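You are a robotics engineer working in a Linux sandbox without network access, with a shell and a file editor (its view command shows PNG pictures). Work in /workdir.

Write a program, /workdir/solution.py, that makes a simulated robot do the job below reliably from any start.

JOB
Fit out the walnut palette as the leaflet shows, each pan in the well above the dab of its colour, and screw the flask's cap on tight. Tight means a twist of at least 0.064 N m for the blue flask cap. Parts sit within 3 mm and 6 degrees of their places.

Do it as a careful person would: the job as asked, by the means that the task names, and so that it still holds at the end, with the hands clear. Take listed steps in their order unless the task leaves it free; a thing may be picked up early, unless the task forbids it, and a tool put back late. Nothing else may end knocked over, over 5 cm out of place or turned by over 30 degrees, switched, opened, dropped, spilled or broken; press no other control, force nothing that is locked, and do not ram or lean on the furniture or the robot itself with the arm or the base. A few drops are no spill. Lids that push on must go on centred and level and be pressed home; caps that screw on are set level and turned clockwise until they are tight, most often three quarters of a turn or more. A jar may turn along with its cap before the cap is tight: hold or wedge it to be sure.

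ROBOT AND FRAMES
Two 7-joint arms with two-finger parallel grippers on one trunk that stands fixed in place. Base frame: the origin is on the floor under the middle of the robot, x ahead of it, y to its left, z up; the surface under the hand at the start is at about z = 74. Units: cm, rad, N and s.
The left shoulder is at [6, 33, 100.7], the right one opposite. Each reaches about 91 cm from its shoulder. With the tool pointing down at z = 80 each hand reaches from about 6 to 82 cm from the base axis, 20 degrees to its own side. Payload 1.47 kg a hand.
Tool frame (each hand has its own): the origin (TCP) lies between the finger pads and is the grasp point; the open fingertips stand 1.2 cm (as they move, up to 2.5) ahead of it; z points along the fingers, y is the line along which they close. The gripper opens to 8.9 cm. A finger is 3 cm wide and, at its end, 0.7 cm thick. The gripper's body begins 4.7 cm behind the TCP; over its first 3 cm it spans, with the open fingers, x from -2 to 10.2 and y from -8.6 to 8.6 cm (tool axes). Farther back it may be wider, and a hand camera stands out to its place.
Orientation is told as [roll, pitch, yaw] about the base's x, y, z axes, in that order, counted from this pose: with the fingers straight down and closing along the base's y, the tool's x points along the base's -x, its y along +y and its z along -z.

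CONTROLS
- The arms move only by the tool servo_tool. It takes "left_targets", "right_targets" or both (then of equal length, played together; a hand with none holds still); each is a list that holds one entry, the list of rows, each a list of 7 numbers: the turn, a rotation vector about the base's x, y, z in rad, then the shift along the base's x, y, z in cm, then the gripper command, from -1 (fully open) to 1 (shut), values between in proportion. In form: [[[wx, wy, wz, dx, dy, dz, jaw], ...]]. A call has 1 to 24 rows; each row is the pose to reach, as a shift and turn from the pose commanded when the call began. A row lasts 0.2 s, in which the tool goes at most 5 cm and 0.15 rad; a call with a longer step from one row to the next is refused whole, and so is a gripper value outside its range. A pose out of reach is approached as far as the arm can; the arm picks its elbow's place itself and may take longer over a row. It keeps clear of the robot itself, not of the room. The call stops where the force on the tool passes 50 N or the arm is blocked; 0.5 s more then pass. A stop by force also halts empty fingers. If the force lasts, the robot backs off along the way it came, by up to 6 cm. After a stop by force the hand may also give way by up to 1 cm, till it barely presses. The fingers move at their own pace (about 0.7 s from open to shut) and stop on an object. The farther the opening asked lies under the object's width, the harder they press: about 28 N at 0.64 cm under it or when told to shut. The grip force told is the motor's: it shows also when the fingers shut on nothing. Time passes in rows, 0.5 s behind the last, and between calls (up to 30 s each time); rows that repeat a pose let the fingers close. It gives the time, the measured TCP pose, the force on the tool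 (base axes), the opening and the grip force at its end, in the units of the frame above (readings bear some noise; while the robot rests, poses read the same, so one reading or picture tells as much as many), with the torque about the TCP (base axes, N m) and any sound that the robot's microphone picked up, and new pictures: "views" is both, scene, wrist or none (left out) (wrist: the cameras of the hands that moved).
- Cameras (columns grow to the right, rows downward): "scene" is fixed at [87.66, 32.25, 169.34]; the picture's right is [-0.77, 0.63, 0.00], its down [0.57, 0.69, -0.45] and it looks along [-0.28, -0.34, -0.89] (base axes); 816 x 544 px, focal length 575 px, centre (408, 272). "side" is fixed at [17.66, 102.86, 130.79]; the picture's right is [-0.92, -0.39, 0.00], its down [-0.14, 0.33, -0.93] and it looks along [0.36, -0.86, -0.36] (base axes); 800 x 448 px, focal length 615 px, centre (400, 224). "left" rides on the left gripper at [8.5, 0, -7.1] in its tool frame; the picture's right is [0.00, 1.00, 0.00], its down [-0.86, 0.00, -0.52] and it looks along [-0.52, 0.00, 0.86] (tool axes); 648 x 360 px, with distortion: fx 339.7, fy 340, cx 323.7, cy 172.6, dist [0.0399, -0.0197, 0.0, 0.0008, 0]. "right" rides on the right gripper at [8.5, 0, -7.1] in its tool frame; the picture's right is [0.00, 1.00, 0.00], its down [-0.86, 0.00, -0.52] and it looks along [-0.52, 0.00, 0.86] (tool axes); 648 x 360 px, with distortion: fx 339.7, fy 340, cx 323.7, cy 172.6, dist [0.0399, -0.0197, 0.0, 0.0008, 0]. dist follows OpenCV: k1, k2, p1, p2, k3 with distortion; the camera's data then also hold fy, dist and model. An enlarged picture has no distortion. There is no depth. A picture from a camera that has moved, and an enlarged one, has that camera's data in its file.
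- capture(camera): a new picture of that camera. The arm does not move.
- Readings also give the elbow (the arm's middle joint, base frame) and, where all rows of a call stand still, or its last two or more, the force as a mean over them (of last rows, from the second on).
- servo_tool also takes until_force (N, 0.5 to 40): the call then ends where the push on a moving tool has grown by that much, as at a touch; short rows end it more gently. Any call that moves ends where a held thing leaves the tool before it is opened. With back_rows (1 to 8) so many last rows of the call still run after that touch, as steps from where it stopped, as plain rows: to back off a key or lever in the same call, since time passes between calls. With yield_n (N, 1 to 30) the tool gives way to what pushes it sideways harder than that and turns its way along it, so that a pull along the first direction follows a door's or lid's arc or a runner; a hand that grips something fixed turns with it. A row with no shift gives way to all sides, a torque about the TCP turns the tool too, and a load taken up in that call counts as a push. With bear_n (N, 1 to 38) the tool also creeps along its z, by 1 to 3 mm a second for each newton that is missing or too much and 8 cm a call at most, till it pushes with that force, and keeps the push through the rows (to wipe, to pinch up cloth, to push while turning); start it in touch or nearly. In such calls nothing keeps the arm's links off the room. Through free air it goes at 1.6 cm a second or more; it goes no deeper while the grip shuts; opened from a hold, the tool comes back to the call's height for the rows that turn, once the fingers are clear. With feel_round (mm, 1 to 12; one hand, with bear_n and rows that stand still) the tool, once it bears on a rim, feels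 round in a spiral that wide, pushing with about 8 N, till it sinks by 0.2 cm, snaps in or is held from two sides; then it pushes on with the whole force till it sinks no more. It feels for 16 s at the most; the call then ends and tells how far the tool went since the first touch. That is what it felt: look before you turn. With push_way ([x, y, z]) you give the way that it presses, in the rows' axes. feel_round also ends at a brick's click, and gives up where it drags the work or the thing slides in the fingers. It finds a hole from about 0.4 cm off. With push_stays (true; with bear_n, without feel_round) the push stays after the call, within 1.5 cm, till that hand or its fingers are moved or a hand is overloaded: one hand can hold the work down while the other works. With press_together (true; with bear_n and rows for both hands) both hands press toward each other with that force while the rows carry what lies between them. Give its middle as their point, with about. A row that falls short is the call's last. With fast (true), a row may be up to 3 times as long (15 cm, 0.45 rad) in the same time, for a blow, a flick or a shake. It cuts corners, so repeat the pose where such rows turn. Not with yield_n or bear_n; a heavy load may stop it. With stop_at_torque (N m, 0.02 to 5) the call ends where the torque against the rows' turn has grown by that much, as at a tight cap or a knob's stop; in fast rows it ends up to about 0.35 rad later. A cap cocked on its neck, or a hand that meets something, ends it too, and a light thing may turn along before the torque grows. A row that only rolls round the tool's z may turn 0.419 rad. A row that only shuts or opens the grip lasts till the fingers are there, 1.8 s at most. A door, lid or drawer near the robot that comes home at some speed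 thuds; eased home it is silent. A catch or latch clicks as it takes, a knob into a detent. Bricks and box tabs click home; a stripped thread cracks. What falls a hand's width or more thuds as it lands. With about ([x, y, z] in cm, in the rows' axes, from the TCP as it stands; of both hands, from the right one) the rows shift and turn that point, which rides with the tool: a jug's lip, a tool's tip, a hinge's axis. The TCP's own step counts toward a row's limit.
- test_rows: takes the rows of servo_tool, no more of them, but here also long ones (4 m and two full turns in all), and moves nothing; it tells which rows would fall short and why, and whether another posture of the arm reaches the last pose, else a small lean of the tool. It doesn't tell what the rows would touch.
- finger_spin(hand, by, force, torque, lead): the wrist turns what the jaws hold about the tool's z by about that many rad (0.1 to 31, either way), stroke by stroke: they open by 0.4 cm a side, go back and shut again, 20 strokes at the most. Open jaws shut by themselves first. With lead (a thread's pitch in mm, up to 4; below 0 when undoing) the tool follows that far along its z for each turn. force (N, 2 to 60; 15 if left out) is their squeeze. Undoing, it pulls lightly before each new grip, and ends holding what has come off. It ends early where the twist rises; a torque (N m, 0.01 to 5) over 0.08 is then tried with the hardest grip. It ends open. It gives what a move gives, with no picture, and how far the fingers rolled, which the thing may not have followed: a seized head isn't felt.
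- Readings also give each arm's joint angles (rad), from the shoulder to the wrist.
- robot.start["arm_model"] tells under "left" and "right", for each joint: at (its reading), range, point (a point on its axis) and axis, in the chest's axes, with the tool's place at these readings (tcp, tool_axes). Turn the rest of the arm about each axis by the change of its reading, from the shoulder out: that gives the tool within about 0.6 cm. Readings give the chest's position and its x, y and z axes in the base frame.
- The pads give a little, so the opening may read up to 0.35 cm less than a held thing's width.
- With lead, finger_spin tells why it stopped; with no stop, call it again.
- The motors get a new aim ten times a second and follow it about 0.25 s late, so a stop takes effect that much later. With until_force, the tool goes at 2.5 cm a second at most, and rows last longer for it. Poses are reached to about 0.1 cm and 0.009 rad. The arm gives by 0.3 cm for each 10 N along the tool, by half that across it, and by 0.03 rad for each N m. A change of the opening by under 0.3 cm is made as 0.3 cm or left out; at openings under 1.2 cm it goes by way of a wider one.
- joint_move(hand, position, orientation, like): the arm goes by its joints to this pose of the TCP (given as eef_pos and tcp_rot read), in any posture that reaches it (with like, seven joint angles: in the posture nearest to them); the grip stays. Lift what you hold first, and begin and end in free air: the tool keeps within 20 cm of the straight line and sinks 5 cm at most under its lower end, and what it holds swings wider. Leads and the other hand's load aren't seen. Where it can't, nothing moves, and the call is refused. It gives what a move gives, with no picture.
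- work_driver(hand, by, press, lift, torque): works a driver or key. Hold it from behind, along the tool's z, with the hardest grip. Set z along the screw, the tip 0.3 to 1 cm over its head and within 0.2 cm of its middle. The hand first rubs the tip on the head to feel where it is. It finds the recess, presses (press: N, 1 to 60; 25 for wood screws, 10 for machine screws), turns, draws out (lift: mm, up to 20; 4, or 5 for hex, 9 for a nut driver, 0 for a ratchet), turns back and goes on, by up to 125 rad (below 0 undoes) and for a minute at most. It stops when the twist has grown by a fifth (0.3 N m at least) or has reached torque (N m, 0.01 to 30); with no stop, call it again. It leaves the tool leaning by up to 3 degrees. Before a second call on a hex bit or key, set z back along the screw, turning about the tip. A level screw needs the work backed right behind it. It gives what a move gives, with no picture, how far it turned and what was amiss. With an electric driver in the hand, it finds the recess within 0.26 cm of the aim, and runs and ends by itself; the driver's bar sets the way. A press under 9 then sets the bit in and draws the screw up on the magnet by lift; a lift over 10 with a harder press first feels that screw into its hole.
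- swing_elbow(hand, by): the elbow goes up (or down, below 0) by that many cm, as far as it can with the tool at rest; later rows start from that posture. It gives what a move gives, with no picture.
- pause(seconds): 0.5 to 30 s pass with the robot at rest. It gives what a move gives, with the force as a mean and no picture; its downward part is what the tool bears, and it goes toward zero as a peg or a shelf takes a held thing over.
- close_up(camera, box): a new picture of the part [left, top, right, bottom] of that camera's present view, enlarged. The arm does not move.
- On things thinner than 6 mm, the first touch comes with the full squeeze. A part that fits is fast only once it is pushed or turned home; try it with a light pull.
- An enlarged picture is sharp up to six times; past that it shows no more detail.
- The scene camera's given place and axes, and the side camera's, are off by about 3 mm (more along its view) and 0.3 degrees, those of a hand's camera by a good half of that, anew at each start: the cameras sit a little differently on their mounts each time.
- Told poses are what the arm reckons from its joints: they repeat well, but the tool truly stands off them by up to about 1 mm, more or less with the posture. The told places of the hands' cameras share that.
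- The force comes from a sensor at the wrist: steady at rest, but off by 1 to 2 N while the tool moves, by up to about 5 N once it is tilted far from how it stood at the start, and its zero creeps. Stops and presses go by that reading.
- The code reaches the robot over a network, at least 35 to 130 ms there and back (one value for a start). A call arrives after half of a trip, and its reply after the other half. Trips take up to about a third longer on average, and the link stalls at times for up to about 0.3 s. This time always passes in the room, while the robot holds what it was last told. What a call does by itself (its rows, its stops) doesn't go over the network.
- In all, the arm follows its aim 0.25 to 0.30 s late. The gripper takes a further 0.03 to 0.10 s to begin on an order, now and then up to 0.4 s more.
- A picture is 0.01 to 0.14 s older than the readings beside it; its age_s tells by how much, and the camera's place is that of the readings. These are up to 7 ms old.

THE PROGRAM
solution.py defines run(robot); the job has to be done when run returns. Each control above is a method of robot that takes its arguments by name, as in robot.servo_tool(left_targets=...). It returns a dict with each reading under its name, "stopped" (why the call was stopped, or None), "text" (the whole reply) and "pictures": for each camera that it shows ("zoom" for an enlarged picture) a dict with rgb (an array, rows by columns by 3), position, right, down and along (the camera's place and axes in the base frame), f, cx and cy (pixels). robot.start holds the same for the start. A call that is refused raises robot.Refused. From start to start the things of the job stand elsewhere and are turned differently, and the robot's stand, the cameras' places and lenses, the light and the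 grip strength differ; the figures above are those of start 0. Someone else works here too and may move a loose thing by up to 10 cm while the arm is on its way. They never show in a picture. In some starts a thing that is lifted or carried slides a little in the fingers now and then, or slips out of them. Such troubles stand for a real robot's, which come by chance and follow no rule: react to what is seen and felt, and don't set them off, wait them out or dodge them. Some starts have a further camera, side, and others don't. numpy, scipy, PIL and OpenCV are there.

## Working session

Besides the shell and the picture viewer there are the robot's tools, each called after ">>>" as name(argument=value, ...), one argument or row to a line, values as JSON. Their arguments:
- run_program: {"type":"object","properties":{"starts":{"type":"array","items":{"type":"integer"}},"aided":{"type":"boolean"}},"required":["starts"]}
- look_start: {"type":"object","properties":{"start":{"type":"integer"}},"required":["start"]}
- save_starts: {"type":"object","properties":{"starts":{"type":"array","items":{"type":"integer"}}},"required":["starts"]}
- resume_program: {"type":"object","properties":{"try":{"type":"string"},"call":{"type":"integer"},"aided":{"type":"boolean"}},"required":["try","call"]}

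Start 0 reads:
t: 0.0
left_eef_pos: [45.08, 10.35, 102.75]
left_tcp_rot: [0.0, 0.0, 0.002]
left_contact_force: [0.0, 0.0, 0.0]
left_moment: [0.0, 0.0, 0.0]
left_width: 8.88
left_finger_force: 0.0
left_joint angles: [0.478, -0.091, 0.045, 1.967, 0.003, 1.265, -2.62]
left_elbow: [8.2, 31.6, 130.39]
right_eef_pos: [55.25, -25.3, 99.76]
right_tcp_rot: [0.0, 0.0, 0.002]
right_contact_force: [0.0, 0.0, 0.0]
right_moment: [0.0, 0.0, 0.0]
right_width: 8.88
right_finger_force: 0.1
right_joint angles: [-1.134, 0.548, 1.562, 1.831, -0.564, 1.346, -2.574]
right_elbow: [17.2, -44.61, 125.7]
chest position: [-0.01, -0.0, 100.72]
chest axes: [[1.0, 0.0004, 0.0], [-0.0004, 1.0, 0.0], [0.0, 0.0, 1.0]]
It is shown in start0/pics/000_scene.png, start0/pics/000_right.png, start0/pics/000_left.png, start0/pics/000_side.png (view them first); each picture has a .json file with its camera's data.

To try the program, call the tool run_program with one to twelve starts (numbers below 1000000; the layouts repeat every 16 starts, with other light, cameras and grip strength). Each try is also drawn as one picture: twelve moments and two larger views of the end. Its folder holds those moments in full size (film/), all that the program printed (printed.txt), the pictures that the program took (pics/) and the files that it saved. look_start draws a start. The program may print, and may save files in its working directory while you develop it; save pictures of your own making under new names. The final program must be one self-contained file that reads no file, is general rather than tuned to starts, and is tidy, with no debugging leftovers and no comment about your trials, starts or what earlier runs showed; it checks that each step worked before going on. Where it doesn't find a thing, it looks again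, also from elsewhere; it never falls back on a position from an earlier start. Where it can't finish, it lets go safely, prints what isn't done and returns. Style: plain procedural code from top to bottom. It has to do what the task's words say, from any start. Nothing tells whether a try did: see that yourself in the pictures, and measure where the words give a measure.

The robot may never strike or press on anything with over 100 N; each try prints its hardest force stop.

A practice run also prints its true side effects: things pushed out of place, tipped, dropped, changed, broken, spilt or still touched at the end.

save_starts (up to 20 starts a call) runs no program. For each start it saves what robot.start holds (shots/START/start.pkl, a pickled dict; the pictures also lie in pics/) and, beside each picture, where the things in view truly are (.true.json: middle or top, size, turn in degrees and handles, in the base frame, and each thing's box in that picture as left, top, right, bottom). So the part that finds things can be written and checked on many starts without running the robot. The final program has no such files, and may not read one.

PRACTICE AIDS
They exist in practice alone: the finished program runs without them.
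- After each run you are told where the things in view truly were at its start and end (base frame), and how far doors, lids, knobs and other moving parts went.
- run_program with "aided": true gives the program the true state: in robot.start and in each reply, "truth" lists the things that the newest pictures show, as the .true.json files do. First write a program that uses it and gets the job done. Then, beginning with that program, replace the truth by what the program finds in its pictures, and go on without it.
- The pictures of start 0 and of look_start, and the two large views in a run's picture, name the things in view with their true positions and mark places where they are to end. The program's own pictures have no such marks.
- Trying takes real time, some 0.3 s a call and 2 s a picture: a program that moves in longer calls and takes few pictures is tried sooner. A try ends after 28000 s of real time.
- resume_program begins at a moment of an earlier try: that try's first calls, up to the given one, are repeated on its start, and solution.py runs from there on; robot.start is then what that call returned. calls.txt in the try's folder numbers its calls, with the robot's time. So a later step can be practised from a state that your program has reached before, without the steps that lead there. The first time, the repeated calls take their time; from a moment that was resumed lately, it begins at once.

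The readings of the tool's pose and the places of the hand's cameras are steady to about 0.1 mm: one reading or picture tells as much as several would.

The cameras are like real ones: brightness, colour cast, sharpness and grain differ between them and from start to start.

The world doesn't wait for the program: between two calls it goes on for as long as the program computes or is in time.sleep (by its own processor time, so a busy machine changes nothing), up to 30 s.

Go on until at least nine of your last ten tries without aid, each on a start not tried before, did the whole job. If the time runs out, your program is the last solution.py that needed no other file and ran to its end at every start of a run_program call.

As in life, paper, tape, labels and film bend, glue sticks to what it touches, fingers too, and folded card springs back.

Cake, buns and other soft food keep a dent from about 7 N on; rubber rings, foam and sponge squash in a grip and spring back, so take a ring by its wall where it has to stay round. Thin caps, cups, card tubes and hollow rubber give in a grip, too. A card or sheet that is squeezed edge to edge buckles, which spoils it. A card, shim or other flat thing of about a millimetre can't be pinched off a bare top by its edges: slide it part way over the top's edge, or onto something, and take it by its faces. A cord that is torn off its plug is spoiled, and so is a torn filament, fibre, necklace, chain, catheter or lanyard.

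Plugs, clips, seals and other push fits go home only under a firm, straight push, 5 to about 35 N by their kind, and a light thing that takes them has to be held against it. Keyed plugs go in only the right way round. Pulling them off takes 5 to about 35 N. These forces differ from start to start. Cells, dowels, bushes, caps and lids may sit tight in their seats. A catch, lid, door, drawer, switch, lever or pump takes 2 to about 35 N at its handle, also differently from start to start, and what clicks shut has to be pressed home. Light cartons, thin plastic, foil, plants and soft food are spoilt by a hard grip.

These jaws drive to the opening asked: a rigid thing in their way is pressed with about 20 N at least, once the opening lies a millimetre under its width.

```bash
cd /workdir; ls -laR . | head -50; cat start0/pics/*.json; nproc; free -g
```

```text
.:
total 16
drwxr-xr-x  4 agent agent 4096 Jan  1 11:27 .
drwxr-xr-x 22 root  root  4096 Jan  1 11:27 ..
drwxr-xr-x  2 agent agent 4096 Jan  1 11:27 pics
drwxr-xr-x  3 agent agent 4096 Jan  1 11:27 start0

./pics:
total 8
drwxr-xr-x 2 agent agent 4096 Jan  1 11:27 .
drwxr-xr-x 4 agent agent 4096 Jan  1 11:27 ..

./start0:
total 12
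drwxr-xr-x 3 agent agent 4096 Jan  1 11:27 .
drwxr-xr-x 4 agent agent 4096 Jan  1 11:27 ..
drwxr-xr-x 2 agent agent 4096 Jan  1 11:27 pics

./start0/pics:
total 1804
drwxr-xr-x 2 agent agent   4096 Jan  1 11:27 .
drwxr-xr-x 3 agent agent   4096 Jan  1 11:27 ..
-rw-r--r-- 1 agent agent    267 Jan  1  1970 000_left.json
-rw-r--r-- 1 agent agent 329457 Jan  1  1970 000_left.png
-rw-r--r-- 1 agent agent    269 Jan  1  1970 000_right.json
-rw-r--r-- 1 agent agent 299604 Jan  1  1970 000_right.png
-rw-r--r-- 1 agent agent    195 Jan  1  1970 000_scene.json
-rw-r--r-- 1 agent agent 645265 Jan  1  1970 000_scene.png
-rw-r--r-- 1 agent agent    197 Jan  1  1970 000_side.json
-rw-r--r-- 1 agent agent 540000 Jan  1  1970 000_side.png
{"position": [36.67, 10.38, 109.76], "right": [-0.0027, 1.0, 0.001], "down": [0.8558, 0.0018, 0.5174], "along": [0.5174, 0.0022, -0.8558], "f": 339.7, "cx": 323.7, "cy": 172.6, "fy": 340.0, "dist": [0.0399, -0.0197, 0.0, 0.0008, 0], "model": "radial", "age_s": 0.037}{"position": [46.71, -25.32, 106.86], "right": [-0.0031, 1.0, 0.0008], "down": [0.8559, 0.0022, 0.5171], "along": [0.5171, 0.0024, -0.8559], "f": 339.7, "cx": 323.7, "cy": 172.6, "fy": 340.0, "dist": [0.0399, -0.0197, 0.0, 0.0008, 0], "model": "radial", "age_s": 0.039}{"position": [87.66, 32.25, 169.34], "right": [-0.7728, 0.6347, 0.0], "down": [0.5679, 0.6915, -0.4465], "along": [-0.2834, -0.345, -0.8948], "f": 575.2, "cx": 408.0, "cy": 272.0, "age_s": 0.065}{"position": [17.66, 102.86, 130.79], "right": [-0.9225, -0.3859, 0.0], "down": [-0.1385, 0.331, -0.9334], "along": [0.3602, -0.8611, -0.3588], "f": 615.4, "cx": 400.0, "cy": 224.0, "age_s": 0.075}2
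               total        used        free      shared  buff/cache   available
Mem:               3           0           3           0           0           3
Swap:              0           0           0
```

View /workdir/start0/pics/000_scene.png

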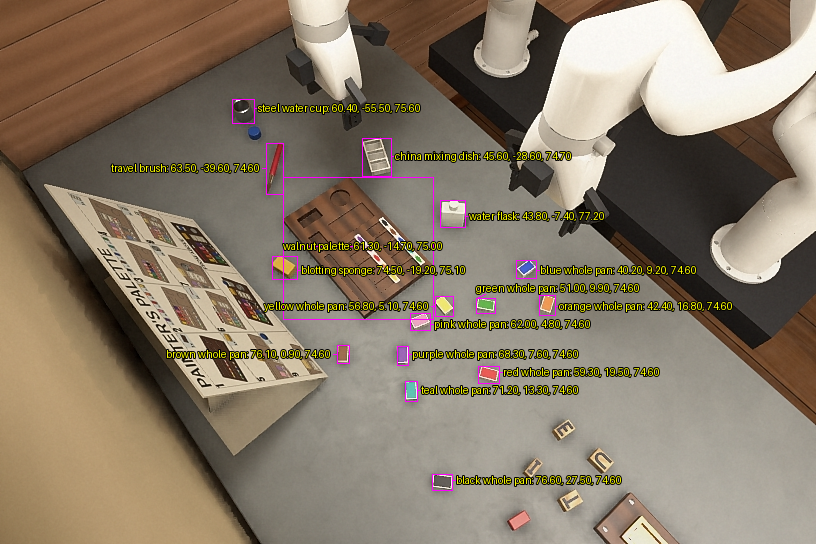

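View /workdir/start0/pics/000_right.png

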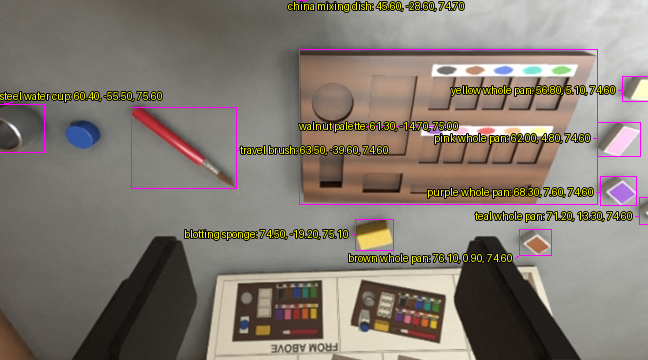

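View /workdir/start0/pics/000_left.png

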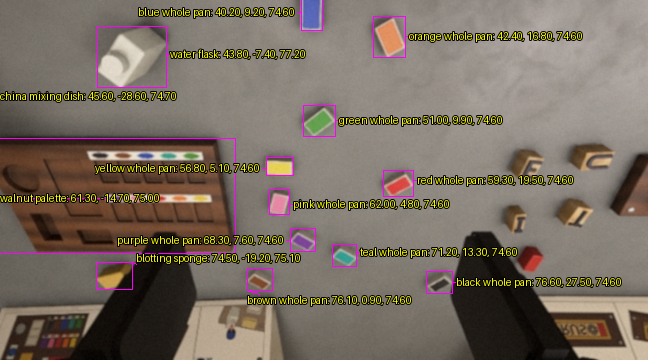

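View /workdir/start0/pics/000_side.png

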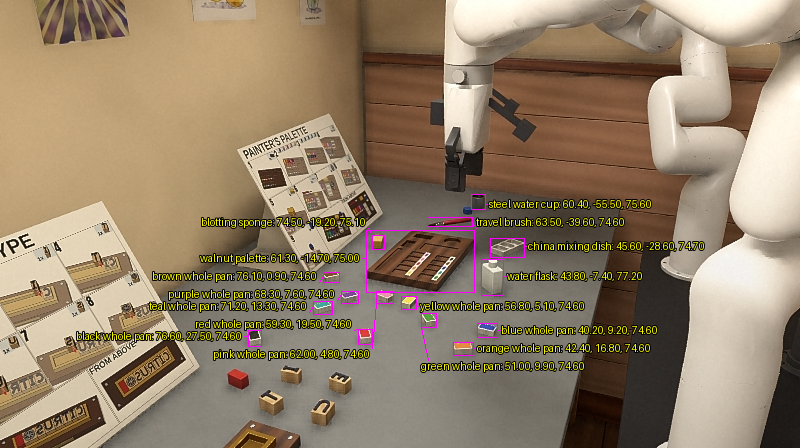

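>>> save_starts(
  starts=[0,1,2,3,4,5,6,7,8,9,10,11,12,13,14,15],
)

```text
shots/0: start.pkl, pics/000_scene.true.json, pics/000_right.true.json, pics/000_left.true.json, pics/000_side.true.json
shots/1: start.pkl, pics/000_scene.true.json, pics/000_right.true.json, pics/000_left.true.json, pics/000_side.true.json
shots/2: start.pkl, pics/000_scene.true.json, pics/000_right.true.json, pics/000_left.true.json, pics/000_side.true.json
shots/3: start.pkl, pics/000_scene.true.json, pics/000_right.true.json, pics/000_left.true.json, pics/000_side.true.json
shots/4: start.pkl, pics/000_scene.true.json, pics/000_right.true.json, pics/000_left.true.json, pics/000_side.true.json
shots/5: start.pkl, pics/000_scene.true.json, pics/000_right.true.json, pics/000_left.true.json, pics/000_side.true.json
shots/6: start.pkl, pics/000_scene.true.json, pics/000_right.true.json, pics/000_left.true.json, pics/000_side.true.json
shots/7: start.pkl, pics/000_scene.true.json, pics/000_right.true.json, pics/000_left.true.json, pics/000_side.true.json
shots/8: start.pkl, pics/000_scene.true.json, pics/000_right.true.json, pics/000_left.true.json, pics/000_side.true.json
shots/9: start.pkl, pics/000_scene.true.json, pics/000_right.true.json, pics/000_left.true.json, pics/000_side.true.json
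shots/10: start.pkl, pics/000_scene.true.json, pics/000_right.true.json, pics/000_left.true.json, pics/000_side.true.json
shots/11: start.pkl, pics/000_scene.true.json, pics/000_right.true.json, pics/000_left.true.json, pics/000_side.true.json
shots/12: start.pkl, pics/000_scene.true.json, pics/000_right.true.json, pics/000_left.true.json, pics/000_side.true.json
shots/13: start.pkl, pics/000_scene.true.json, pics/000_right.true.json, pics/000_left.true.json, pics/000_side.true.json
shots/14: start.pkl, pics/000_scene.true.json, pics/000_right.true.json, pics/000_left.true.json, pics/000_side.true.json
shots/15: start.pkl, pics/000_scene.true.json, pics/000_right.true.json, pics/000_left.true.json, pics/000_side.true.json
```

```bash
cd /workdir; ls -R shots | head -40; cat shots/0/pics/*scene.true.json; python3 -c "
import pickle,pprint
s=pickle.load(open('shots/0/start.pkl','rb'))
for k,v in s.items():
    if k=='pictures':
        for c,p in v.items(): print(c,{a:(b if a!='rgb' else b.shape) for a,b in p.items()})
    else: print(k,':',v)
"; python3 -c "import cv2,scipy,numpy,sys;print(cv2.__version__,scipy.__version__,numpy.__version__,sys.version)"; pip list 2>/dev/null
```

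```text
shots:
0
1
10
11
12
13
14
15
2
3
4
5
6
7
8
9

shots/0:
pics
start.pkl

shots/0/pics:
000_left.json
000_left.png
000_left.true.json
000_right.json
000_right.png
000_right.true.json
000_scene.json
000_scene.png
000_scene.true.json
000_side.json
000_side.png
000_side.true.json

shots/1:
pics
start.pkl

{"time_s": 0.0, "things": [{"name": "walnut palette", "centre": [61.3, -14.7, 75.0], "size": [25.6, 15.8, 2.0], "yaw": -90.0, "tilt": 0, "foot_top_z": [74.0, 76.0], "box": [283, 177, 433, 319]}, {"name": "yellow whole pan", "centre": [56.8, 5.1, 74.6], "size": [1.9, 3.0, 1.2], "yaw": -3.0, "tilt": 0, "foot_top_z": [74.0, 75.2], "box": [435, 296, 453, 316]}, {"name": "orange whole pan", "centre": [42.4, 16.8, 74.6], "size": [1.9, 3.0, 1.2], "yaw": -61.0, "tilt": 0, "foot_top_z": [74.0, 75.2], "box": [539, 295, 555, 315]}, {"name": "red whole pan", "centre": [59.3, 19.5, 74.6], "size": [1.9, 3.0, 1.2], "yaw": -145.0, "tilt": 0, "foot_top_z": [74.0, 75.2], "box": [478, 366, 499, 383]}, {"name": "pink whole pan", "centre": [62.0, 4.8, 74.6], "size": [1.9, 3.0, 1.2], "yaw": 75.0, "tilt": 0, "foot_top_z": [74.0, 75.2], "box": [410, 313, 430, 330]}, {"name": "purple whole pan", "centre": [68.3, 7.6, 74.6], "size": [1.9, 3.0, 1.2], "yaw": 143.0, "tilt": 0, "foot_top_z": [74.0, 75.2], "box": [397, 346, 408, 365]}, {"name": "green whole pan", "centre": [51.0, 9.9, 74.6], "size": [1.9, 3.0, 1.2], "yaw": 39.0, "tilt": 0, "foot_top_z": [74.0, 75.2], "box": [476, 298, 495, 313]}, {"name": "teal whole pan", "centre": [71.2, 13.3, 74.6], "size": [1.9, 3.0, 1.2], "yaw": 145.0, "tilt": 0, "foot_top_z": [74.0, 75.2], "box": [405, 381, 417, 401]}, {"name": "blue whole pan", "centre": [40.2, 9.2, 74.6], "size": [1.9, 3.0, 1.2], "yaw": 87.0, "tilt": 0, "foot_top_z": [74.0, 75.2], "box": [516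, 260, 536, 278]}, {"name": "brown whole pan", "centre": [76.1, 0.9, 74.6], "size": [1.9, 3.0, 1.2], "yaw": -40.0, "tilt": 0, "foot_top_z": [74.0, 75.2], "box": [337, 345, 349, 363]}, {"name": "black whole pan", "centre": [76.6, 27.5, 74.6], "size": [1.9, 3.0, 1.2], "yaw": -137.0, "tilt": 0, "foot_top_z": [74.0, 75.2], "box": [432, 474, 452, 490]}, {"name": "china mixing dish", "centre": [45.6, -28.6, 74.7], "size": [4.0, 8.0, 1.4], "yaw": 156.0, "tilt": 0, "foot_top_z": [74.0, 75.4], "box": [362, 138, 391, 176]}, {"name": "blotting sponge", "centre": [74.5, -19.2, 75.1], "size": [4.0, 2.4, 2.2], "yaw": 107.0, "tilt": 0, "foot_top_z": [74.0, 76.2], "box": [272, 256, 297, 279]}, {"name": "steel water cup", "centre": [60.4, -55.5, 75.6], "size": [3.8, 3.8, 3.2], "yaw": 144.0, "tilt": 0, "foot_top_z": [74.0, 77.2], "box": [232, 99, 254, 123]}, {"name": "water flask", "centre": [43.8, -7.4, 77.2], "size": [2.4, 4.4, 6.4], "yaw": 46.0, "tilt": 0, "foot_top_z": [74.0, 80.4], "box": [440, 200, 465, 227]}, {"name": "travel brush", "centre": [63.5, -39.6, 74.6], "size": [12.5, 1.1, 1.1], "yaw": 43.0, "tilt": 0, "foot_top_z": [74.0, 75.1], "box": [266, 143, 283, 194]}]}stopped : None
text : t: 0.0
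left_eef_pos: [45.08, 10.35, 102.75]
left_tcp_rot: [0.0, 0.0, 0.002]
left_contact_force: [0.0, 0.0, 0.0]
left_moment: [0.0, 0.0, 0.0]
left_width: 8.88
left_finger_force: 0.0
left_joint angles: [0.478, -0.091, 0.045, 1.967, 0.003, 1.265, -2.62]
left_elbow: [8.2, 31.6, 130.39]
right_eef_pos: [55.25, -25.3, 99.76]
right_tcp_rot: [0.0, 0.0, 0.002]
right_contact_force: [0.0, 0.0, 0.0]
right_moment: [0.0, 0.0, 0.0]
right_width: 8.88
right_finger_force: 0.1
right_joint angles: [-1.134, 0.548, 1.562, 1.831, -0.564, 1.346, -2.574]
right_elbow: [17.2, -44.61, 125.7]
chest position: [-0.01, -0.0, 100.72]
chest axes: [[1.0, 0.0004, 0.0], [-0.0004, 1.0, 0.0], [0.0, 0.0, 1.0]]
t : 0.0
left_eef_pos : [45.08, 10.35, 102.75]
left_tcp_rot : [0.0, 0.0, 0.002]
left_contact_force : [0.0, 0.0, 0.0]
left_moment : [0.0, 0.0, 0.0]
left_width : 8.88
left_finger_force : 0.0
left_joint angles : [0.478, -0.091, 0.045, 1.967, 0.003, 1.265, -2.62]
left_elbow : [8.2, 31.6, 130.39]
right_eef_pos : [55.25, -25.3, 99.76]
right_tcp_rot : [0.0, 0.0, 0.002]
right_contact_force : [0.0, 0.0, 0.0]
right_moment : [0.0, 0.0, 0.0]
right_width : 8.88
right_finger_force : 0.1
right_joint angles : [-1.134, 0.548, 1.562, 1.831, -0.564, 1.346, -2.574]
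right_elbow : [17.2, -44.61, 125.7]
chest position : [-0.01, -0.0, 100.72]
chest axes : [[1.0, 0.0004, 0.0], [-0.0004, 1.0, 0.0], [0.0, 0.0, 1.0]]
scene {'position': array([ 87.66,  32.25, 169.34]), 'right': array([-0.7728,  0.6347,  0.    ]), 'down': array([ 0.5679,  0.6915, -0.4465]), 'along': array([-0.2834, -0.345 , -0.8948]), 'f': 575.2, 'cx': 408.0, 'cy': 272.0, 'age_s': 0.065, 'rgb': (544, 816, 3)}
right {'position': array([ 46.71, -25.32, 106.86]), 'right': array([-3.1e-03,  1.0e+00,  8.0e-04]), 'down': array([0.8559, 0.0022, 0.5171]), 'along': array([ 0.5171,  0.0024, -0.8559]), 'f': 339.7, 'cx': 323.7, 'cy': 172.6, 'fy': 340.0, 'dist': array([ 0.0399, -0.0197,  0.    ,  0.0008,  0.    ]), 'model': 'radial', 'age_s': 0.039, 'rgb': (360, 648, 3)}
left {'position': array([ 36.67,  10.38, 109.76]), 'right': array([-0.0027,  1.    ,  0.001 ]), 'down': array([0.8558, 0.0018, 0.5174]), 'along': array([ 0.5174,  0.0022, -0.8558]), 'f': 339.7, 'cx': 323.7, 'cy': 172.6, 'fy': 340.0, 'dist': array([ 0.0399, -0.0197,  0.    ,  0.0008,  0.    ]), 'model': 'radial', 'age_s': 0.037, 'rgb': (360, 648, 3)}
side {'position': array([ 17.66, 102.86, 130.79]), 'right': array([-0.9225, -0.3859,  0.    ]), 'down': array([-0.1385,  0.331 , -0.9334]), 'along': array([ 0.3602, -0.8611, -0.3588]), 'f': 615.4, 'cx': 400.0, 'cy': 224.0, 'age_s': 0.075, 'rgb': (448, 800, 3)}
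arm_model : {'left': {'at': [0.47892, -0.09006, 0.04451, 1.96664, 0.00419, 1.26467, -2.61887], 'range': [[-3.05433, 3.05433], [-2.02458, 2.05949], [-3.05433, 3.05433], [-0.05236, 3.15905], [-3.05433, 3.05433], [-1.65806, 3.10669], [-3.05433, 3.05433]], 'point': [[6.0, 33.0, 0.0], [6.0, 33.0, 0.0], [3.66, 34.21, 29.18], [8.19, 31.6, 29.65], [38.51, 14.12, 26.73], [38.51, 14.12, 26.73], [45.1, 10.33, 17.03]], 'axis': [[0.0, 0.0, -1.0], [0.4609, 0.8875, 0.0], [0.0798, -0.0415, -0.9959], [0.4998, 0.8662, 0.004], [-0.8266, 0.4755, 0.3011], [0.4987, 0.8668, 0.0], [-0.0003, 0.0001, 1.0]], 'slides': [False, False, False, False, False, False, False], 'tcp': [45.1, 10.33, 2.05], 'tool_axes': [[-1.0, -0.0006, -0.0003], [-0.0006, 1.0, -0.0001], [0.0003, -0.0001, -1.0]]}, 'right': {'at': [-1.13411, 0.54786, 1.56277, 1.8305, -0.56374, 1.34582, -2.57523], 'range': [[-3.05433, 3.05433], [-2.02458, 2.05949], [-3.05433, 3.05433], [-0.05236, 3.15905], [-3.05433, 3.05433], [-1.65806, 3.10669], [-3.05433, 3.05433]], 'point': [[6.0, -33.0, 0.0], [6.0, -33.0, 0.0], [12.45, -46.83, 25.01], [17.23, -44.64, 24.99], [48.84, -29.4, 23.73], [48.84, -29.4, 23.73], [55.24, -25.31, 14.03]], 'axis': [[0.0, 0.0, 1.0], [0.9061, 0.423, 0.0], [0.2203, -0.4719, 0.8537], [-0.3538, 0.7769, 0.5208], [0.8219, 0.524, -0.2233], [-0.5376, 0.8432, -0.0001], [0.0, -0.0002, -1.0]], 'slides': [False, False, False, False, False, False, False], 'tcp': [55.24, -25.32, -0.95], 'tool_axes': [[-1.0, -0.0012, 0.0], [-0.0012, 1.0, -0.0002], [0.0, -0.0002, -1.0]]}}
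4.12.0 1.16.1 2.3.5 3.13.15 (main, Aug  5 2026, 12:25:43) [GCC 15.3.0]
```

```bash
cd /workdir; mkdir -p tmp; cat > mont.py <<'E'
import sys,cv2,numpy as np
def mont(files,out,cols=2,scale=1.0,labels=None):
    ims=[cv2.imread(f) if isinstance(f,str) else f for f in files]
    ims=[cv2.resize(i,None,fx=scale,fy=scale,interpolation=cv2.INTER_AREA if scale<1 else cv2.INTER_CUBIC) for i in ims]
    h=max(i.shape[0] for i in ims);w=max(i.shape[1] for i in ims)
    rows=(len(ims)+cols-1)//cols
    M=np.zeros((rows*h,cols*w,3),np.uint8)
    for k,i in enumerate(ims):
        r,c=divmod(k,cols);M[r*h:r*h+i.shape[0],c*w:c*w+i.shape[1]]=i
        l=labels[k] if labels else (files[k][-28:] if isinstance(files[k],str) else '')
        cv2.putText(M,str(l),(c*w+4,r*h+14),0,0.45,(0,255,255),1)
    cv2.imwrite(out,M)
if __name__=='__main__':
    mont(sys.argv[4:],sys.argv[1],int(sys.argv[2]),float(sys.argv[3]))
E
python3 mont.py tmp/a.png 2 1 shots/{1,2,3,4,5,6}/pics/000_scene.png
python3 mont.py tmp/b.png 3 0.8 shots/{7,8,9,10,11,12,13,14,15}/pics/000_scene.png
python3 - <<'E'
import json,glob,pickle
for s in range(16):
    T={}
    for f in glob.glob(f'shots/{s}/pics/*.true.json'):
        for t in json.load(open(f))['things']: T[t['name']]=t
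    st=pickle.load(open(f'shots/{s}/start.pkl','rb'))
    print('---',s,st['left_eef_pos'],st['right_eef_pos'],st['chest position'],st['pictures']['scene']['position'])
    for n,t in T.items(): print('  ',n,t['centre'],t['size'],t['yaw'],t['foot_top_z'][0],end=';')
    print()
E
```

```text
--- 0 [45.08, 10.35, 102.75] [55.25, -25.3, 99.76] [-0.01, -0.0, 100.72] [ 87.66  32.25 169.34]
   walnut palette [61.3, -14.7, 75.0] [25.6, 15.8, 2.0] -90.0 74.0;   yellow whole pan [56.8, 5.1, 74.6] [1.9, 3.0, 1.2] -3.0 74.0;   orange whole pan [42.4, 16.8, 74.6] [1.9, 3.0, 1.2] -61.0 74.0;   red whole pan [59.3, 19.5, 74.6] [1.9, 3.0, 1.2] -145.0 74.0;   pink whole pan [62.0, 4.8, 74.6] [1.9, 3.0, 1.2] 75.0 74.0;   purple whole pan [68.3, 7.6, 74.6] [1.9, 3.0, 1.2] 143.0 74.0;   green whole pan [51.0, 9.9, 74.6] [1.9, 3.0, 1.2] 39.0 74.0;   teal whole pan [71.2, 13.3, 74.6] [1.9, 3.0, 1.2] 145.0 74.0;   blue whole pan [40.2, 9.2, 74.6] [1.9, 3.0, 1.2] 87.0 74.0;   brown whole pan [76.1, 0.9, 74.6] [1.9, 3.0, 1.2] -40.0 74.0;   black whole pan [76.6, 27.5, 74.6] [1.9, 3.0, 1.2] -137.0 74.0;   china mixing dish [45.6, -28.6, 74.7] [4.0, 8.0, 1.4] 156.0 74.0;   blotting sponge [74.5, -19.2, 75.1] [4.0, 2.4, 2.2] 107.0 74.0;   steel water cup [60.4, -55.5, 75.6] [3.8, 3.8, 3.2] 144.0 74.0;   water flask [43.8, -7.4, 77.2] [2.4, 4.4, 6.4] 46.0 74.0;   travel brush [63.5, -39.6, 74.6] [12.5, 1.1, 1.1] 43.0 74.0;
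--- 1 [45.77, 6.88, 101.52] [38.71, -25.36, 106.8] [-0.01, -0.0, 100.72] [ 63.8   65.64 147.03]
   walnut palette [43.2, -17.2, 75.0] [25.6, 15.8, 2.0] -179.0 74.0;   yellow whole pan [37.0, 1.9, 74.6] [1.9, 3.0, 1.2] 118.0 74.0;   orange whole pan [49.0, 24.1, 74.6] [1.9, 3.0, 1.2] 16.0 74.0;   red whole pan [39.9, 8.7, 74.6] [1.9, 3.0, 1.2] 4.0 74.0;   pink whole pan [54.3, 3.0, 74.6] [1.9, 3.0, 1.2] 57.0 74.0;   purple whole pan [68.8, -13.3, 74.6] [1.9, 3.0, 1.2] 8.0 74.0;   green whole pan [48.9, 16.1, 74.6] [1.9, 3.0, 1.2] -41.0 74.0;   teal whole pan [59.8, -8.0, 74.6] [1.9, 3.0, 1.2] -70.0 74.0;   blue whole pan [72.1, 18.1, 74.6] [1.9, 3.0, 1.2] 119.0 74.0;   brown whole pan [49.9, 8.5, 74.6] [1.9, 3.0, 1.2] 75.0 74.0;   black whole pan [68.0, 11.2, 74.6] [1.9, 3.0, 1.2] -148.0 74.0;   china mixing dish [54.7, -46.0, 74.7] [4.0, 8.0, 1.4] 168.0 74.0;   blotting sponge [44.8, -35.9, 75.1] [4.0, 2.4, 2.2] -129.0 74.0;   steel water cup [75.7, -48.6, 75.6] [3.8, 3.8, 3.2] 72.0 74.0;   water flask [57.4, -32.0, 77.2] [2.4, 4.4, 6.4] -4.0 74.0;   travel brush [68.9, -35.2, 74.6] [12.5, 1.1, 1.1] 120.0 74.0;
--- 2 [42.64, 18.04, 101.97] [43.15, -16.75, 105.64] [0.0, -0.01, 100.68] [-12.06 117.85 169.49]
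   walnut palette [62.5, -6.6, 75.0] [25.6, 15.8, 2.0] -93.0 74.0;   yellow whole pan [46.0, 18.6, 74.6] [1.9, 3.0, 1.2] 129.0 74.0;   orange whole pan [48.8, 4.7, 74.6] [1.9, 3.0, 1.2] 43.0 74.0;   red whole pan [61.1, 14.8, 74.6] [1.9, 3.0, 1.2] -158.0 74.0;   pink whole pan [82.2, 9.2, 74.6] [1.9, 3.0, 1.2] 84.0 74.0;   purple whole pan [54.0, 10.7, 74.6] [1.9, 3.0, 1.2] -20.0 74.0;   green whole pan [55.6, 29.8, 74.6] [1.9, 3.0, 1.2] 60.0 74.0;   teal whole pan [54.5, 19.3, 74.6] [1.9, 3.0, 1.2] -5.0 74.0;   blue whole pan [73.2, 21.5, 74.6] [1.9, 3.0, 1.2] 68.0 74.0;   brown whole pan [63.4, 20.1, 74.6] [1.9, 3.0, 1.2] -96.0 74.0;   black whole pan [49.3, -8.2, 74.6] [1.9, 3.0, 1.2] 29.0 74.0;   china mixing dish [35.0, -22.8, 74.7] [4.0, 8.0, 1.4] -44.0 74.0;   blotting sponge [74.0, -26.4, 75.1] [4.0, 2.4, 2.2] -144.0 74.0;   steel water cup [61.0, -44.8, 75.6] [3.8, 3.8, 3.2] -72.0 74.0;   water flask [62.2, -34.6, 77.2] [2.4, 4.4, 6.4] -118.0 74.0;   travel brush [61.0, -24.2, 74.6] [12.5, 1.1, 1.1] 13.0 74.0;
--- 3 [45.82, 23.48, 102.68] [37.8, -10.23, 107.69] [0.0, 0.01, 100.69] [ 38.13 -44.65 165.42]
   walnut palette [65.3, 5.2, 75.0] [25.6, 15.8, 2.0] -91.0 74.0;   yellow whole pan [79.2, 10.6, 74.6] [1.9, 3.0, 1.2] 59.0 74.0;   orange whole pan [79.6, 40.1, 74.6] [1.9, 3.0, 1.2] 160.0 74.0;   red whole pan [49.6, 27.2, 74.6] [1.9, 3.0, 1.2] -106.0 74.0;   pink whole pan [68.0, 29.2, 74.6] [1.9, 3.0, 1.2] 153.0 74.0;   purple whole pan [54.5, 32.2, 74.6] [1.9, 3.0, 1.2] 172.0 74.0;   green whole pan [75.8, 32.9, 74.6] [1.9, 3.0, 1.2] -60.0 74.0;   teal whole pan [77.5, 27.6, 74.6] [1.9, 3.0, 1.2] 44.0 74.0;   blue whole pan [61.8, 40.2, 74.6] [1.9, 3.0, 1.2] 116.0 74.0;   brown whole pan [59.4, 23.6, 74.6] [1.9, 3.0, 1.2] -72.0 74.0;   black whole pan [77.7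, 21.5, 74.6] [1.9, 3.0, 1.2] 148.0 74.0;   china mixing dish [48.2, 7.0, 74.7] [4.0, 8.0, 1.4] -147.0 74.0;   blotting sponge [59.9, -25.5, 75.1] [4.0, 2.4, 2.2] -113.0 74.0;   steel water cup [43.7, -12.3, 75.6] [3.8, 3.8, 3.2] -129.0 74.0;   water flask [80.1, -26.4, 77.2] [2.4, 4.4, 6.4] -56.0 74.0;   travel brush [62.0, -15.9, 74.6] [12.5, 1.1, 1.1] -38.0 74.0;
--- 4 [38.74, 5.97, 106.02] [38.5, -25.72, 109.06] [-0.0, -0.0, 100.72] [ 87.7   50.65 142.14]
   walnut palette [60.4, -16.4, 75.0] [25.6, 15.8, 2.0] -88.0 74.0;   yellow whole pan [68.3, 20.2, 74.6] [1.9, 3.0, 1.2] 18.0 74.0;   orange whole pan [53.1, 1.7, 74.6] [1.9, 3.0, 1.2] -11.0 74.0;   red whole pan [72.0, 5.8, 74.6] [1.9, 3.0, 1.2] -79.0 74.0;   pink whole pan [44.8, -25.1, 74.6] [1.9, 3.0, 1.2] -1.0 74.0;   purple whole pan [59.8, 17.4, 74.6] [1.9, 3.0, 1.2] -161.0 74.0;   green whole pan [53.4, 22.5, 74.6] [1.9, 3.0, 1.2] -18.0 74.0;   teal whole pan [62.5, 8.8, 74.6] [1.9, 3.0, 1.2] 126.0 74.0;   blue whole pan [34.0, 7.7, 74.6] [1.9, 3.0, 1.2] 147.0 74.0;   brown whole pan [75.2, -15.1, 74.6] [1.9, 3.0, 1.2] -57.0 74.0;   black whole pan [38.3, 0.8, 74.6] [1.9, 3.0, 1.2] 105.0 74.0;   china mixing dish [42.2, -33.2, 74.7] [4.0, 8.0, 1.4] 20.0 74.0;   blotting sponge [73.8, -26.9, 75.1] [4.0, 2.4, 2.2] -177.0 74.0;   steel water cup [59.9, -54.5, 75.6] [3.8, 3.8, 3.2] -180.0 74.0;   water flask [49.7, -46.3, 77.2] [2.4, 4.4, 6.4] -7.0 74.0;   travel brush [64.4, -40.9, 74.6] [12.5, 1.1, 1.1] 116.0 74.0;
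--- 5 [42.22, 18.94, 103.7] [48.36, -18.11, 98.76] [-0.01, 0.01, 100.71] [-20.81 124.15 195.43]
   walnut palette [45.4, 5.8, 75.0] [25.6, 15.8, 2.0] 37.0 74.0;   yellow whole pan [61.8, 25.4, 74.6] [1.9, 3.0, 1.2] -177.0 74.0;   orange whole pan [58.7, 36.2, 74.6] [1.9, 3.0, 1.2] 4.0 74.0;   red whole pan [60.2, 43.9, 74.6] [1.9, 3.0, 1.2] -32.0 74.0;   pink whole pan [56.9, 28.0, 74.6] [1.9, 3.0, 1.2] 74.0 74.0;   purple whole pan [70.2, 17.0, 74.6] [1.9, 3.0, 1.2] 27.0 74.0;   green whole pan [71.4, 8.1, 74.6] [1.9, 3.0, 1.2] 86.0 74.0;   teal whole pan [76.1, 37.5, 74.6] [1.9, 3.0, 1.2] -149.0 74.0;   blue whole pan [39.5, 26.1, 74.6] [1.9, 3.0, 1.2] 114.0 74.0;   brown whole pan [70.8, 36.4, 74.6] [1.9, 3.0, 1.2] 160.0 74.0;   black whole pan [44.7, 23.4, 74.6] [1.9, 3.0, 1.2] 144.0 74.0;   china mixing dish [44.4, -23.1, 74.7] [4.0, 8.0, 1.4] -48.0 74.0;   blotting sponge [55.2, -27.6, 75.1] [4.0, 2.4, 2.2] -101.0 74.0;   steel water cup [66.5, -5.8, 75.6] [3.8, 3.8, 3.2] -166.0 74.0;   water flask [61.8, -32.7, 77.2] [2.4, 4.4, 6.4] 80.0 74.0;   travel brush [76.4, -27.7, 74.6] [12.5, 1.1, 1.1] -65.0 74.0;
--- 6 [43.46, 15.88, 104.76] [43.76, -14.85, 104.44] [-0.01, 0.01, 100.68] [ 30.64  63.65 136.02]
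   walnut palette [57.8, -4.0, 75.0] [25.6, 15.8, 2.0] -97.0 74.0;   yellow whole pan [39.0, 24.5, 74.6] [1.9, 3.0, 1.2] -32.0 74.0;   orange whole pan [42.4, 1.7, 74.6] [1.9, 3.0, 1.2] 40.0 74.0;   red whole pan [58.3, 24.4, 74.6] [1.9, 3.0, 1.2] 160.0 74.0;   pink whole pan [52.3, 28.7, 74.6] [1.9, 3.0, 1.2] -6.0 74.0;   purple whole pan [71.1, 7.4, 74.6] [1.9, 3.0, 1.2] -13.0 74.0;   green whole pan [41.0, 10.4, 74.6] [1.9, 3.0, 1.2] 33.0 74.0;   teal whole pan [65.2, 14.6, 74.6] [1.9, 3.0, 1.2] -75.0 74.0;   blue whole pan [57.2, 13.1, 74.6] [1.9, 3.0, 1.2] -137.0 74.0;   brown whole pan [66.6, 19.0, 74.6] [1.9, 3.0, 1.2] -111.0 74.0;   black whole pan [39.9, -9.8, 74.6] [1.9, 3.0, 1.2] 57.0 74.0;   china mixing dish [39.2, -18.7, 74.7] [4.0, 8.0, 1.4] -65.0 74.0;   blotting sponge [63.1, -21.5, 75.1] [4.0, 2.4, 2.2] 162.0 74.0;   steel water cup [50.2, -22.6, 75.6] [3.8, 3.8, 3.2] -6.0 74.0;   water flask [52.3, -47.8, 77.2] [2.4, 4.4, 6.4] -150.0 74.0;   travel brush [71.9, -21.2, 74.6] [12.5, 1.1, 1.1] -69.0 74.0;
--- 7 [42.7, 17.86, 106.13] [43.23, -16.42, 103.17] [-0.01, 0.02, 100.7] [  7.88  74.68 138.55]
   walnut palette [55.5, 2.9, 75.0] [25.6, 15.8, 2.0] -92.0 74.0;   yellow whole pan [57.0, 31.7, 74.6] [1.9, 3.0, 1.2] 47.0 74.0;   orange whole pan [67.1, 21.1, 74.6] [1.9, 3.0, 1.2] 64.0 74.0;   red whole pan [64.7, 28.2, 74.6] [1.9, 3.0, 1.2] -123.0 74.0;   pink whole pan [73.3, 30.9, 74.6] [1.9, 3.0, 1.2] 98.0 74.0;   purple whole pan [32.1, 44.2, 74.6] [1.9, 3.0, 1.2] 132.0 74.0;   green whole pan [59.1, 23.8, 74.6] [1.9, 3.0, 1.2] 132.0 74.0;   teal whole pan [32.4, 16.5, 74.6] [1.9, 3.0, 1.2] -71.0 74.0;   blue whole pan [42.3, 26.4, 74.6] [1.9, 3.0, 1.2] -59.0 74.0;   brown whole pan [40.0, 10.3, 74.6] [1.9, 3.0, 1.2] -8.0 74.0;   black whole pan [49.2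, 43.3, 74.6] [1.9, 3.0, 1.2] 47.0 74.0;   china mixing dish [39.4, -28.2, 74.7] [4.0, 8.0, 1.4] -141.0 74.0;   blotting sponge [45.9, -16.9, 75.1] [4.0, 2.4, 2.2] 165.0 74.0;   steel water cup [68.8, 8.1, 75.6] [3.8, 3.8, 3.2] 33.0 74.0;   water flask [69.4, -4.7, 77.2] [2.4, 4.4, 6.4] 60.0 74.0;   travel brush [67.4, -18.7, 74.6] [12.5, 1.1, 1.1] 83.0 74.0;
--- 8 [44.93, 11.23, 104.99] [41.78, -19.97, 108.37] [-0.01, -0.0, 100.72] [ 35.08  58.14 147.66]
   walnut palette [54.6, -11.1, 75.0] [25.6, 15.8, 2.0] -89.0 74.0;   yellow whole pan [52.3, 17.7, 74.6] [1.9, 3.0, 1.2] -41.0 74.0;   orange whole pan [63.0, 9.8, 74.6] [1.9, 3.0, 1.2] 85.0 74.0;   red whole pan [74.9, 21.7, 74.6] [1.9, 3.0, 1.2] 132.0 74.0;   pink whole pan [38.5, -5.2, 74.6] [1.9, 3.0, 1.2] 24.0 74.0;   purple whole pan [66.0, 23.3, 74.6] [1.9, 3.0, 1.2] -142.0 74.0;   green whole pan [39.8, -12.5, 74.6] [1.9, 3.0, 1.2] -45.0 74.0;   teal whole pan [55.6, 11.0, 74.6] [1.9, 3.0, 1.2] -88.0 74.0;   blue whole pan [30.0, 19.7, 74.6] [1.9, 3.0, 1.2] 118.0 74.0;   brown whole pan [48.4, 9.4, 74.6] [1.9, 3.0, 1.2] -45.0 74.0;   black whole pan [59.0, 17.6, 74.6] [1.9, 3.0, 1.2] 72.0 74.0;   china mixing dish [41.8, -41.8, 74.7] [4.0, 8.0, 1.4] 41.0 74.0;   blotting sponge [48.6, -32.7, 75.1] [4.0, 2.4, 2.2] -94.0 74.0;   steel water cup [71.4, -40.3, 75.6] [3.8, 3.8, 3.2] -146.0 74.0;   water flask [69.3, -28.1, 77.2] [2.4, 4.4, 6.4] 36.0 74.0;   travel brush [70.5, -9.3, 74.6] [12.5, 1.1, 1.1] 119.0 74.0;
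--- 9 [36.65, 13.84, 107.88] [58.22, -23.44, 99.38] [0.01, 0.01, 100.7] [ 22.38  76.21 137.84]
   walnut palette [56.0, -6.7, 75.0] [25.6, 15.8, 2.0] -89.0 74.0;   yellow whole pan [69.2, 6.1, 74.6] [1.9, 3.0, 1.2] -18.0 74.0;   orange whole pan [57.8, 10.8, 74.6] [1.9, 3.0, 1.2] 46.0 74.0;   red whole pan [57.9, 22.2, 74.6] [1.9, 3.0, 1.2] 40.0 74.0;   pink whole pan [50.2, 34.0, 74.6] [1.9, 3.0, 1.2] -150.0 74.0;   purple whole pan [32.3, 15.5, 74.6] [1.9, 3.0, 1.2] 99.0 74.0;   green whole pan [48.4, 15.4, 74.6] [1.9, 3.0, 1.2] -156.0 74.0;   teal whole pan [42.3, 14.4, 74.6] [1.9, 3.0, 1.2] 124.0 74.0;   blue whole pan [38.4, 20.6, 74.6] [1.9, 3.0, 1.2] -150.0 74.0;   brown whole pan [35.6, -6.7, 74.6] [1.9, 3.0, 1.2] -100.0 74.0;   black whole pan [43.3, -2.2, 74.6] [1.9, 3.0, 1.2] 116.0 74.0;   china mixing dish [57.9, -30.0, 74.7] [4.0, 8.0, 1.4] -162.0 74.0;   blotting sponge [77.0, -28.0, 75.1] [4.0, 2.4, 2.2] -157.0 74.0;   steel water cup [68.6, -41.2, 75.6] [3.8, 3.8, 3.2] -142.0 74.0;   water flask [40.7, -28.3, 77.2] [2.4, 4.4, 6.4] -129.0 74.0;   travel brush [67.9, -16.9, 74.6] [12.5, 1.1, 1.1] 103.0 74.0;
--- 10 [42.63, 18.02, 100.56] [60.85, -23.58, 98.85] [-0.03, 0.0, 100.7] [ 84.34  75.79 139.29]
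   walnut palette [48.4, -3.7, 75.0] [25.6, 15.8, 2.0] -170.0 74.0;   yellow whole pan [56.7, 35.6, 74.6] [1.9, 3.0, 1.2] -157.0 74.0;   orange whole pan [59.7, 10.5, 74.6] [1.9, 3.0, 1.2] -123.0 74.0;   red whole pan [48.0, 38.9, 74.6] [1.9, 3.0, 1.2] 116.0 74.0;   pink whole pan [51.7, 9.5, 74.6] [1.9, 3.0, 1.2] -80.0 74.0;   purple whole pan [44.6, 9.9, 74.6] [1.9, 3.0, 1.2] 155.0 74.0;   green whole pan [44.7, 15.3, 74.6] [1.9, 3.0, 1.2] -174.0 74.0;   teal whole pan [69.4, 33.3, 74.6] [1.9, 3.0, 1.2] 72.0 74.0;   blue whole pan [32.5, 12.5, 74.6] [1.9, 3.0, 1.2] 169.0 74.0;   brown whole pan [60.2, 27.1, 74.6] [1.9, 3.0, 1.2] 38.0 74.0;   black whole pan [66.3, -0.4, 74.6] [1.9, 3.0, 1.2] -72.0 74.0;   china mixing dish [45.8, -29.2, 74.7] [4.0, 8.0, 1.4] 19.0 74.0;   blotting sponge [60.4, -32.8, 75.1] [4.0, 2.4, 2.2] 75.0 74.0;   steel water cup [52.2, -19.8, 75.6] [3.8, 3.8, 3.2] 77.0 74.0;   water flask [58.5, -23.4, 77.2] [2.4, 4.4, 6.4] 11.0 74.0;   travel brush [73.8, -27.2, 74.6] [12.5, 1.1, 1.1] -61.0 74.0;
--- 11 [47.14, 25.08, 98.55] [42.79, -17.67, 103.96] [-0.0, 0.02, 100.69] [ 28.34  88.44 138.22]
   walnut palette [48.8, 4.6, 75.0] [25.6, 15.8, 2.0] 10.0 74.0;   yellow whole pan [57.7, 19.4, 74.6] [1.9, 3.0, 1.2] 118.0 74.0;   orange whole pan [67.5, -0.2, 74.6] [1.9, 3.0, 1.2] 135.0 74.0;   red whole pan [41.4, 27.9, 74.6] [1.9, 3.0, 1.2] 95.0 74.0;   pink whole pan [57.7, 28.1, 74.6] [1.9, 3.0, 1.2] 91.0 74.0;   purple whole pan [42.2, 42.5, 74.6] [1.9, 3.0, 1.2] 40.0 74.0;   green whole pan [69.5, 6.7, 74.6] [1.9, 3.0, 1.2] -134.0 74.0;   teal whole pan [63.1, 19.0, 74.6] [1.9, 3.0, 1.2] 96.0 74.0;   blue whole pan [38.3, 32.9, 74.6] [1.9, 3.0, 1.2] 25.0 74.0;   brown whole pan [59.5, 35.6, 74.6] [1.9, 3.0, 1.2] -66.0 74.0;   black whole pan [74.8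, 10.6, 74.6] [1.9, 3.0, 1.2] 153.0 74.0;   china mixing dish [52.7, -31.0, 74.7] [4.0, 8.0, 1.4] 83.0 74.0;   blotting sponge [68.5, -25.4, 75.1] [4.0, 2.4, 2.2] -57.0 74.0;   steel water cup [70.7, -13.2, 75.6] [3.8, 3.8, 3.2] -2.0 74.0;   water flask [50.1, -12.7, 77.2] [2.4, 4.4, 6.4] -28.0 74.0;   travel brush [80.2, -25.4, 74.6] [12.5, 1.1, 1.1] -48.0 74.0;
--- 12 [42.78, 24.2, 106.21] [51.07, -9.39, 99.64] [-0.0, 0.01, 100.71] [ 82.11  51.31 159.97]
   walnut palette [42.6, 4.6, 75.0] [25.6, 15.8, 2.0] -145.0 74.0;   yellow whole pan [41.2, 23.1, 74.6] [1.9, 3.0, 1.2] 20.0 74.0;   orange whole pan [54.6, 33.9, 74.6] [1.9, 3.0, 1.2] -17.0 74.0;   red whole pan [72.3, 15.8, 74.6] [1.9, 3.0, 1.2] 122.0 74.0;   pink whole pan [68.0, 40.0, 74.6] [1.9, 3.0, 1.2] 57.0 74.0;   purple whole pan [66.0, 29.7, 74.6] [1.9, 3.0, 1.2] 54.0 74.0;   green whole pan [56.7, 24.4, 74.6] [1.9, 3.0, 1.2] 94.0 74.0;   teal whole pan [38.4, 28.7, 74.6] [1.9, 3.0, 1.2] -158.0 74.0;   blue whole pan [61.2, 9.9, 74.6] [1.9, 3.0, 1.2] -55.0 74.0;   brown whole pan [63.1, 21.6, 74.6] [1.9, 3.0, 1.2] -75.0 74.0;   black whole pan [47.8, 43.7, 74.6] [1.9, 3.0, 1.2] 149.0 74.0;   china mixing dish [56.7, -14.0, 74.7] [4.0, 8.0, 1.4] -78.0 74.0;   blotting sponge [64.6, -5.4, 75.1] [4.0, 2.4, 2.2] 100.0 74.0;   steel water cup [35.9, -19.0, 75.6] [3.8, 3.8, 3.2] 7.0 74.0;   water flask [51.1, -29.2, 77.2] [2.4, 4.4, 6.4] -43.0 74.0;   travel brush [73.3, -13.1, 74.6] [12.5, 1.1, 1.1] 82.0 74.0;
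--- 13 [46.01, 5.29, 101.96] [41.88, -39.21, 101.32] [0.01, -0.01, 100.72] [ 20.37  53.73 136.68]
   walnut palette [60.6, -11.9, 75.0] [25.6, 15.8, 2.0] 173.0 74.0;   yellow whole pan [37.0, 16.7, 74.6] [1.9, 3.0, 1.2] 33.0 74.0;   orange whole pan [64.6, 12.9, 74.6] [1.9, 3.0, 1.2] -79.0 74.0;   red whole pan [68.0, 5.1, 74.6] [1.9, 3.0, 1.2] 83.0 74.0;   pink whole pan [60.1, 1.4, 74.6] [1.9, 3.0, 1.2] -118.0 74.0;   purple whole pan [50.7, 11.3, 74.6] [1.9, 3.0, 1.2] 28.0 74.0;   green whole pan [47.9, -27.2, 74.6] [1.9, 3.0, 1.2] -106.0 74.0;   teal whole pan [56.3, 16.4, 74.6] [1.9, 3.0, 1.2] 90.0 74.0;   blue whole pan [75.3, 11.6, 74.6] [1.9, 3.0, 1.2] -119.0 74.0;   brown whole pan [43.7, -0.2, 74.6] [1.9, 3.0, 1.2] 95.0 74.0;   black whole pan [31.6, 3.8, 74.6] [1.9, 3.0, 1.2] -31.0 74.0;   china mixing dish [37.5, -19.9, 74.7] [4.0, 8.0, 1.4] -14.0 74.0;   blotting sponge [58.1, -50.5, 75.1] [4.0, 2.4, 2.2] 70.0 74.0;   steel water cup [29.9, -35.2, 75.6] [3.8, 3.8, 3.2] 40.0 74.0;   water flask [49.5, -55.3, 77.2] [2.4, 4.4, 6.4] 49.0 74.0;   travel brush [56.6, -35.0, 74.6] [12.5, 1.1, 1.1] -136.0 74.0;
--- 14 [42.99, 17.2, 100.05] [41.35, -20.79, 103.04] [0.01, -0.01, 100.7] [ 69.51  56.92 153.85]
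   walnut palette [56.1, -4.7, 75.0] [25.6, 15.8, 2.0] -95.0 74.0;   yellow whole pan [32.3, 13.6, 74.6] [1.9, 3.0, 1.2] -172.0 74.0;   orange whole pan [68.4, 25.6, 74.6] [1.9, 3.0, 1.2] 7.0 74.0;   red whole pan [50.1, 15.2, 74.6] [1.9, 3.0, 1.2] 159.0 74.0;   pink whole pan [71.7, 19.4, 74.6] [1.9, 3.0, 1.2] -101.0 74.0;   purple whole pan [55.3, 18.7, 74.6] [1.9, 3.0, 1.2] 26.0 74.0;   green whole pan [33.3, -9.1, 74.6] [1.9, 3.0, 1.2] -69.0 74.0;   teal whole pan [58.3, 30.5, 74.6] [1.9, 3.0, 1.2] -167.0 74.0;   blue whole pan [66.8, 15.9, 74.6] [1.9, 3.0, 1.2] 131.0 74.0;   brown whole pan [51.7, 28.0, 74.6] [1.9, 3.0, 1.2] -110.0 74.0;   black whole pan [72.2, 9.2, 74.6] [1.9, 3.0, 1.2] -48.0 74.0;   china mixing dish [57.9, -32.3, 74.7] [4.0, 8.0, 1.4] 138.0 74.0;   blotting sponge [49.1, -32.6, 75.1] [4.0, 2.4, 2.2] -141.0 74.0;   steel water cup [68.1, -32.3, 75.6] [3.8, 3.8, 3.2] 70.0 74.0;   water flask [60.2, 13.2, 77.2] [2.4, 4.4, 6.4] -160.0 74.0;   travel brush [70.7, -1.5, 74.6] [12.5, 1.1, 1.1] -120.0 74.0;
--- 15 [39.05, 3.05, 106.9] [41.17, -27.99, 102.2] [0.01, -0.0, 100.7] [ 28.52  57.21 149.67]
   walnut palette [47.8, -10.8, 75.0] [25.6, 15.8, 2.0] 164.0 74.0;   yellow whole pan [58.0, 26.4, 74.6] [1.9, 3.0, 1.2] 73.0 74.0;   orange whole pan [48.4, 8.6, 74.6] [1.9, 3.0, 1.2] -157.0 74.0;   red whole pan [54.2, 4.9, 74.6] [1.9, 3.0, 1.2] 88.0 74.0;   pink whole pan [60.4, 18.3, 74.6] [1.9, 3.0, 1.2] -129.0 74.0;   purple whole pan [68.6, -2.6, 74.6] [1.9, 3.0, 1.2] -125.0 74.0;   green whole pan [75.8, 8.4, 74.6] [1.9, 3.0, 1.2] -125.0 74.0;   teal whole pan [35.9, 18.2, 74.6] [1.9, 3.0, 1.2] 123.0 74.0;   blue whole pan [65.7, -14.7, 74.6] [1.9, 3.0, 1.2] -145.0 74.0;   brown whole pan [43.9, 6.0, 74.6] [1.9, 3.0, 1.2] -29.0 74.0;   black whole pan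 [61.7, 8.4, 74.6] [1.9, 3.0, 1.2] -120.0 74.0;   china mixing dish [71.8, -10.3, 74.7] [4.0, 8.0, 1.4] -6.0 74.0;   blotting sponge [47.5, -38.0, 75.1] [4.0, 2.4, 2.2] -89.0 74.0;   steel water cup [69.7, -32.7, 75.6] [3.8, 3.8, 3.2] 163.0 74.0;   water flask [65.7, -24.7, 77.2] [2.4, 4.4, 6.4] 176.0 74.0;   travel brush [64.3, -49.8, 74.6] [12.5, 1.1, 1.1] -33.0 74.0;
```

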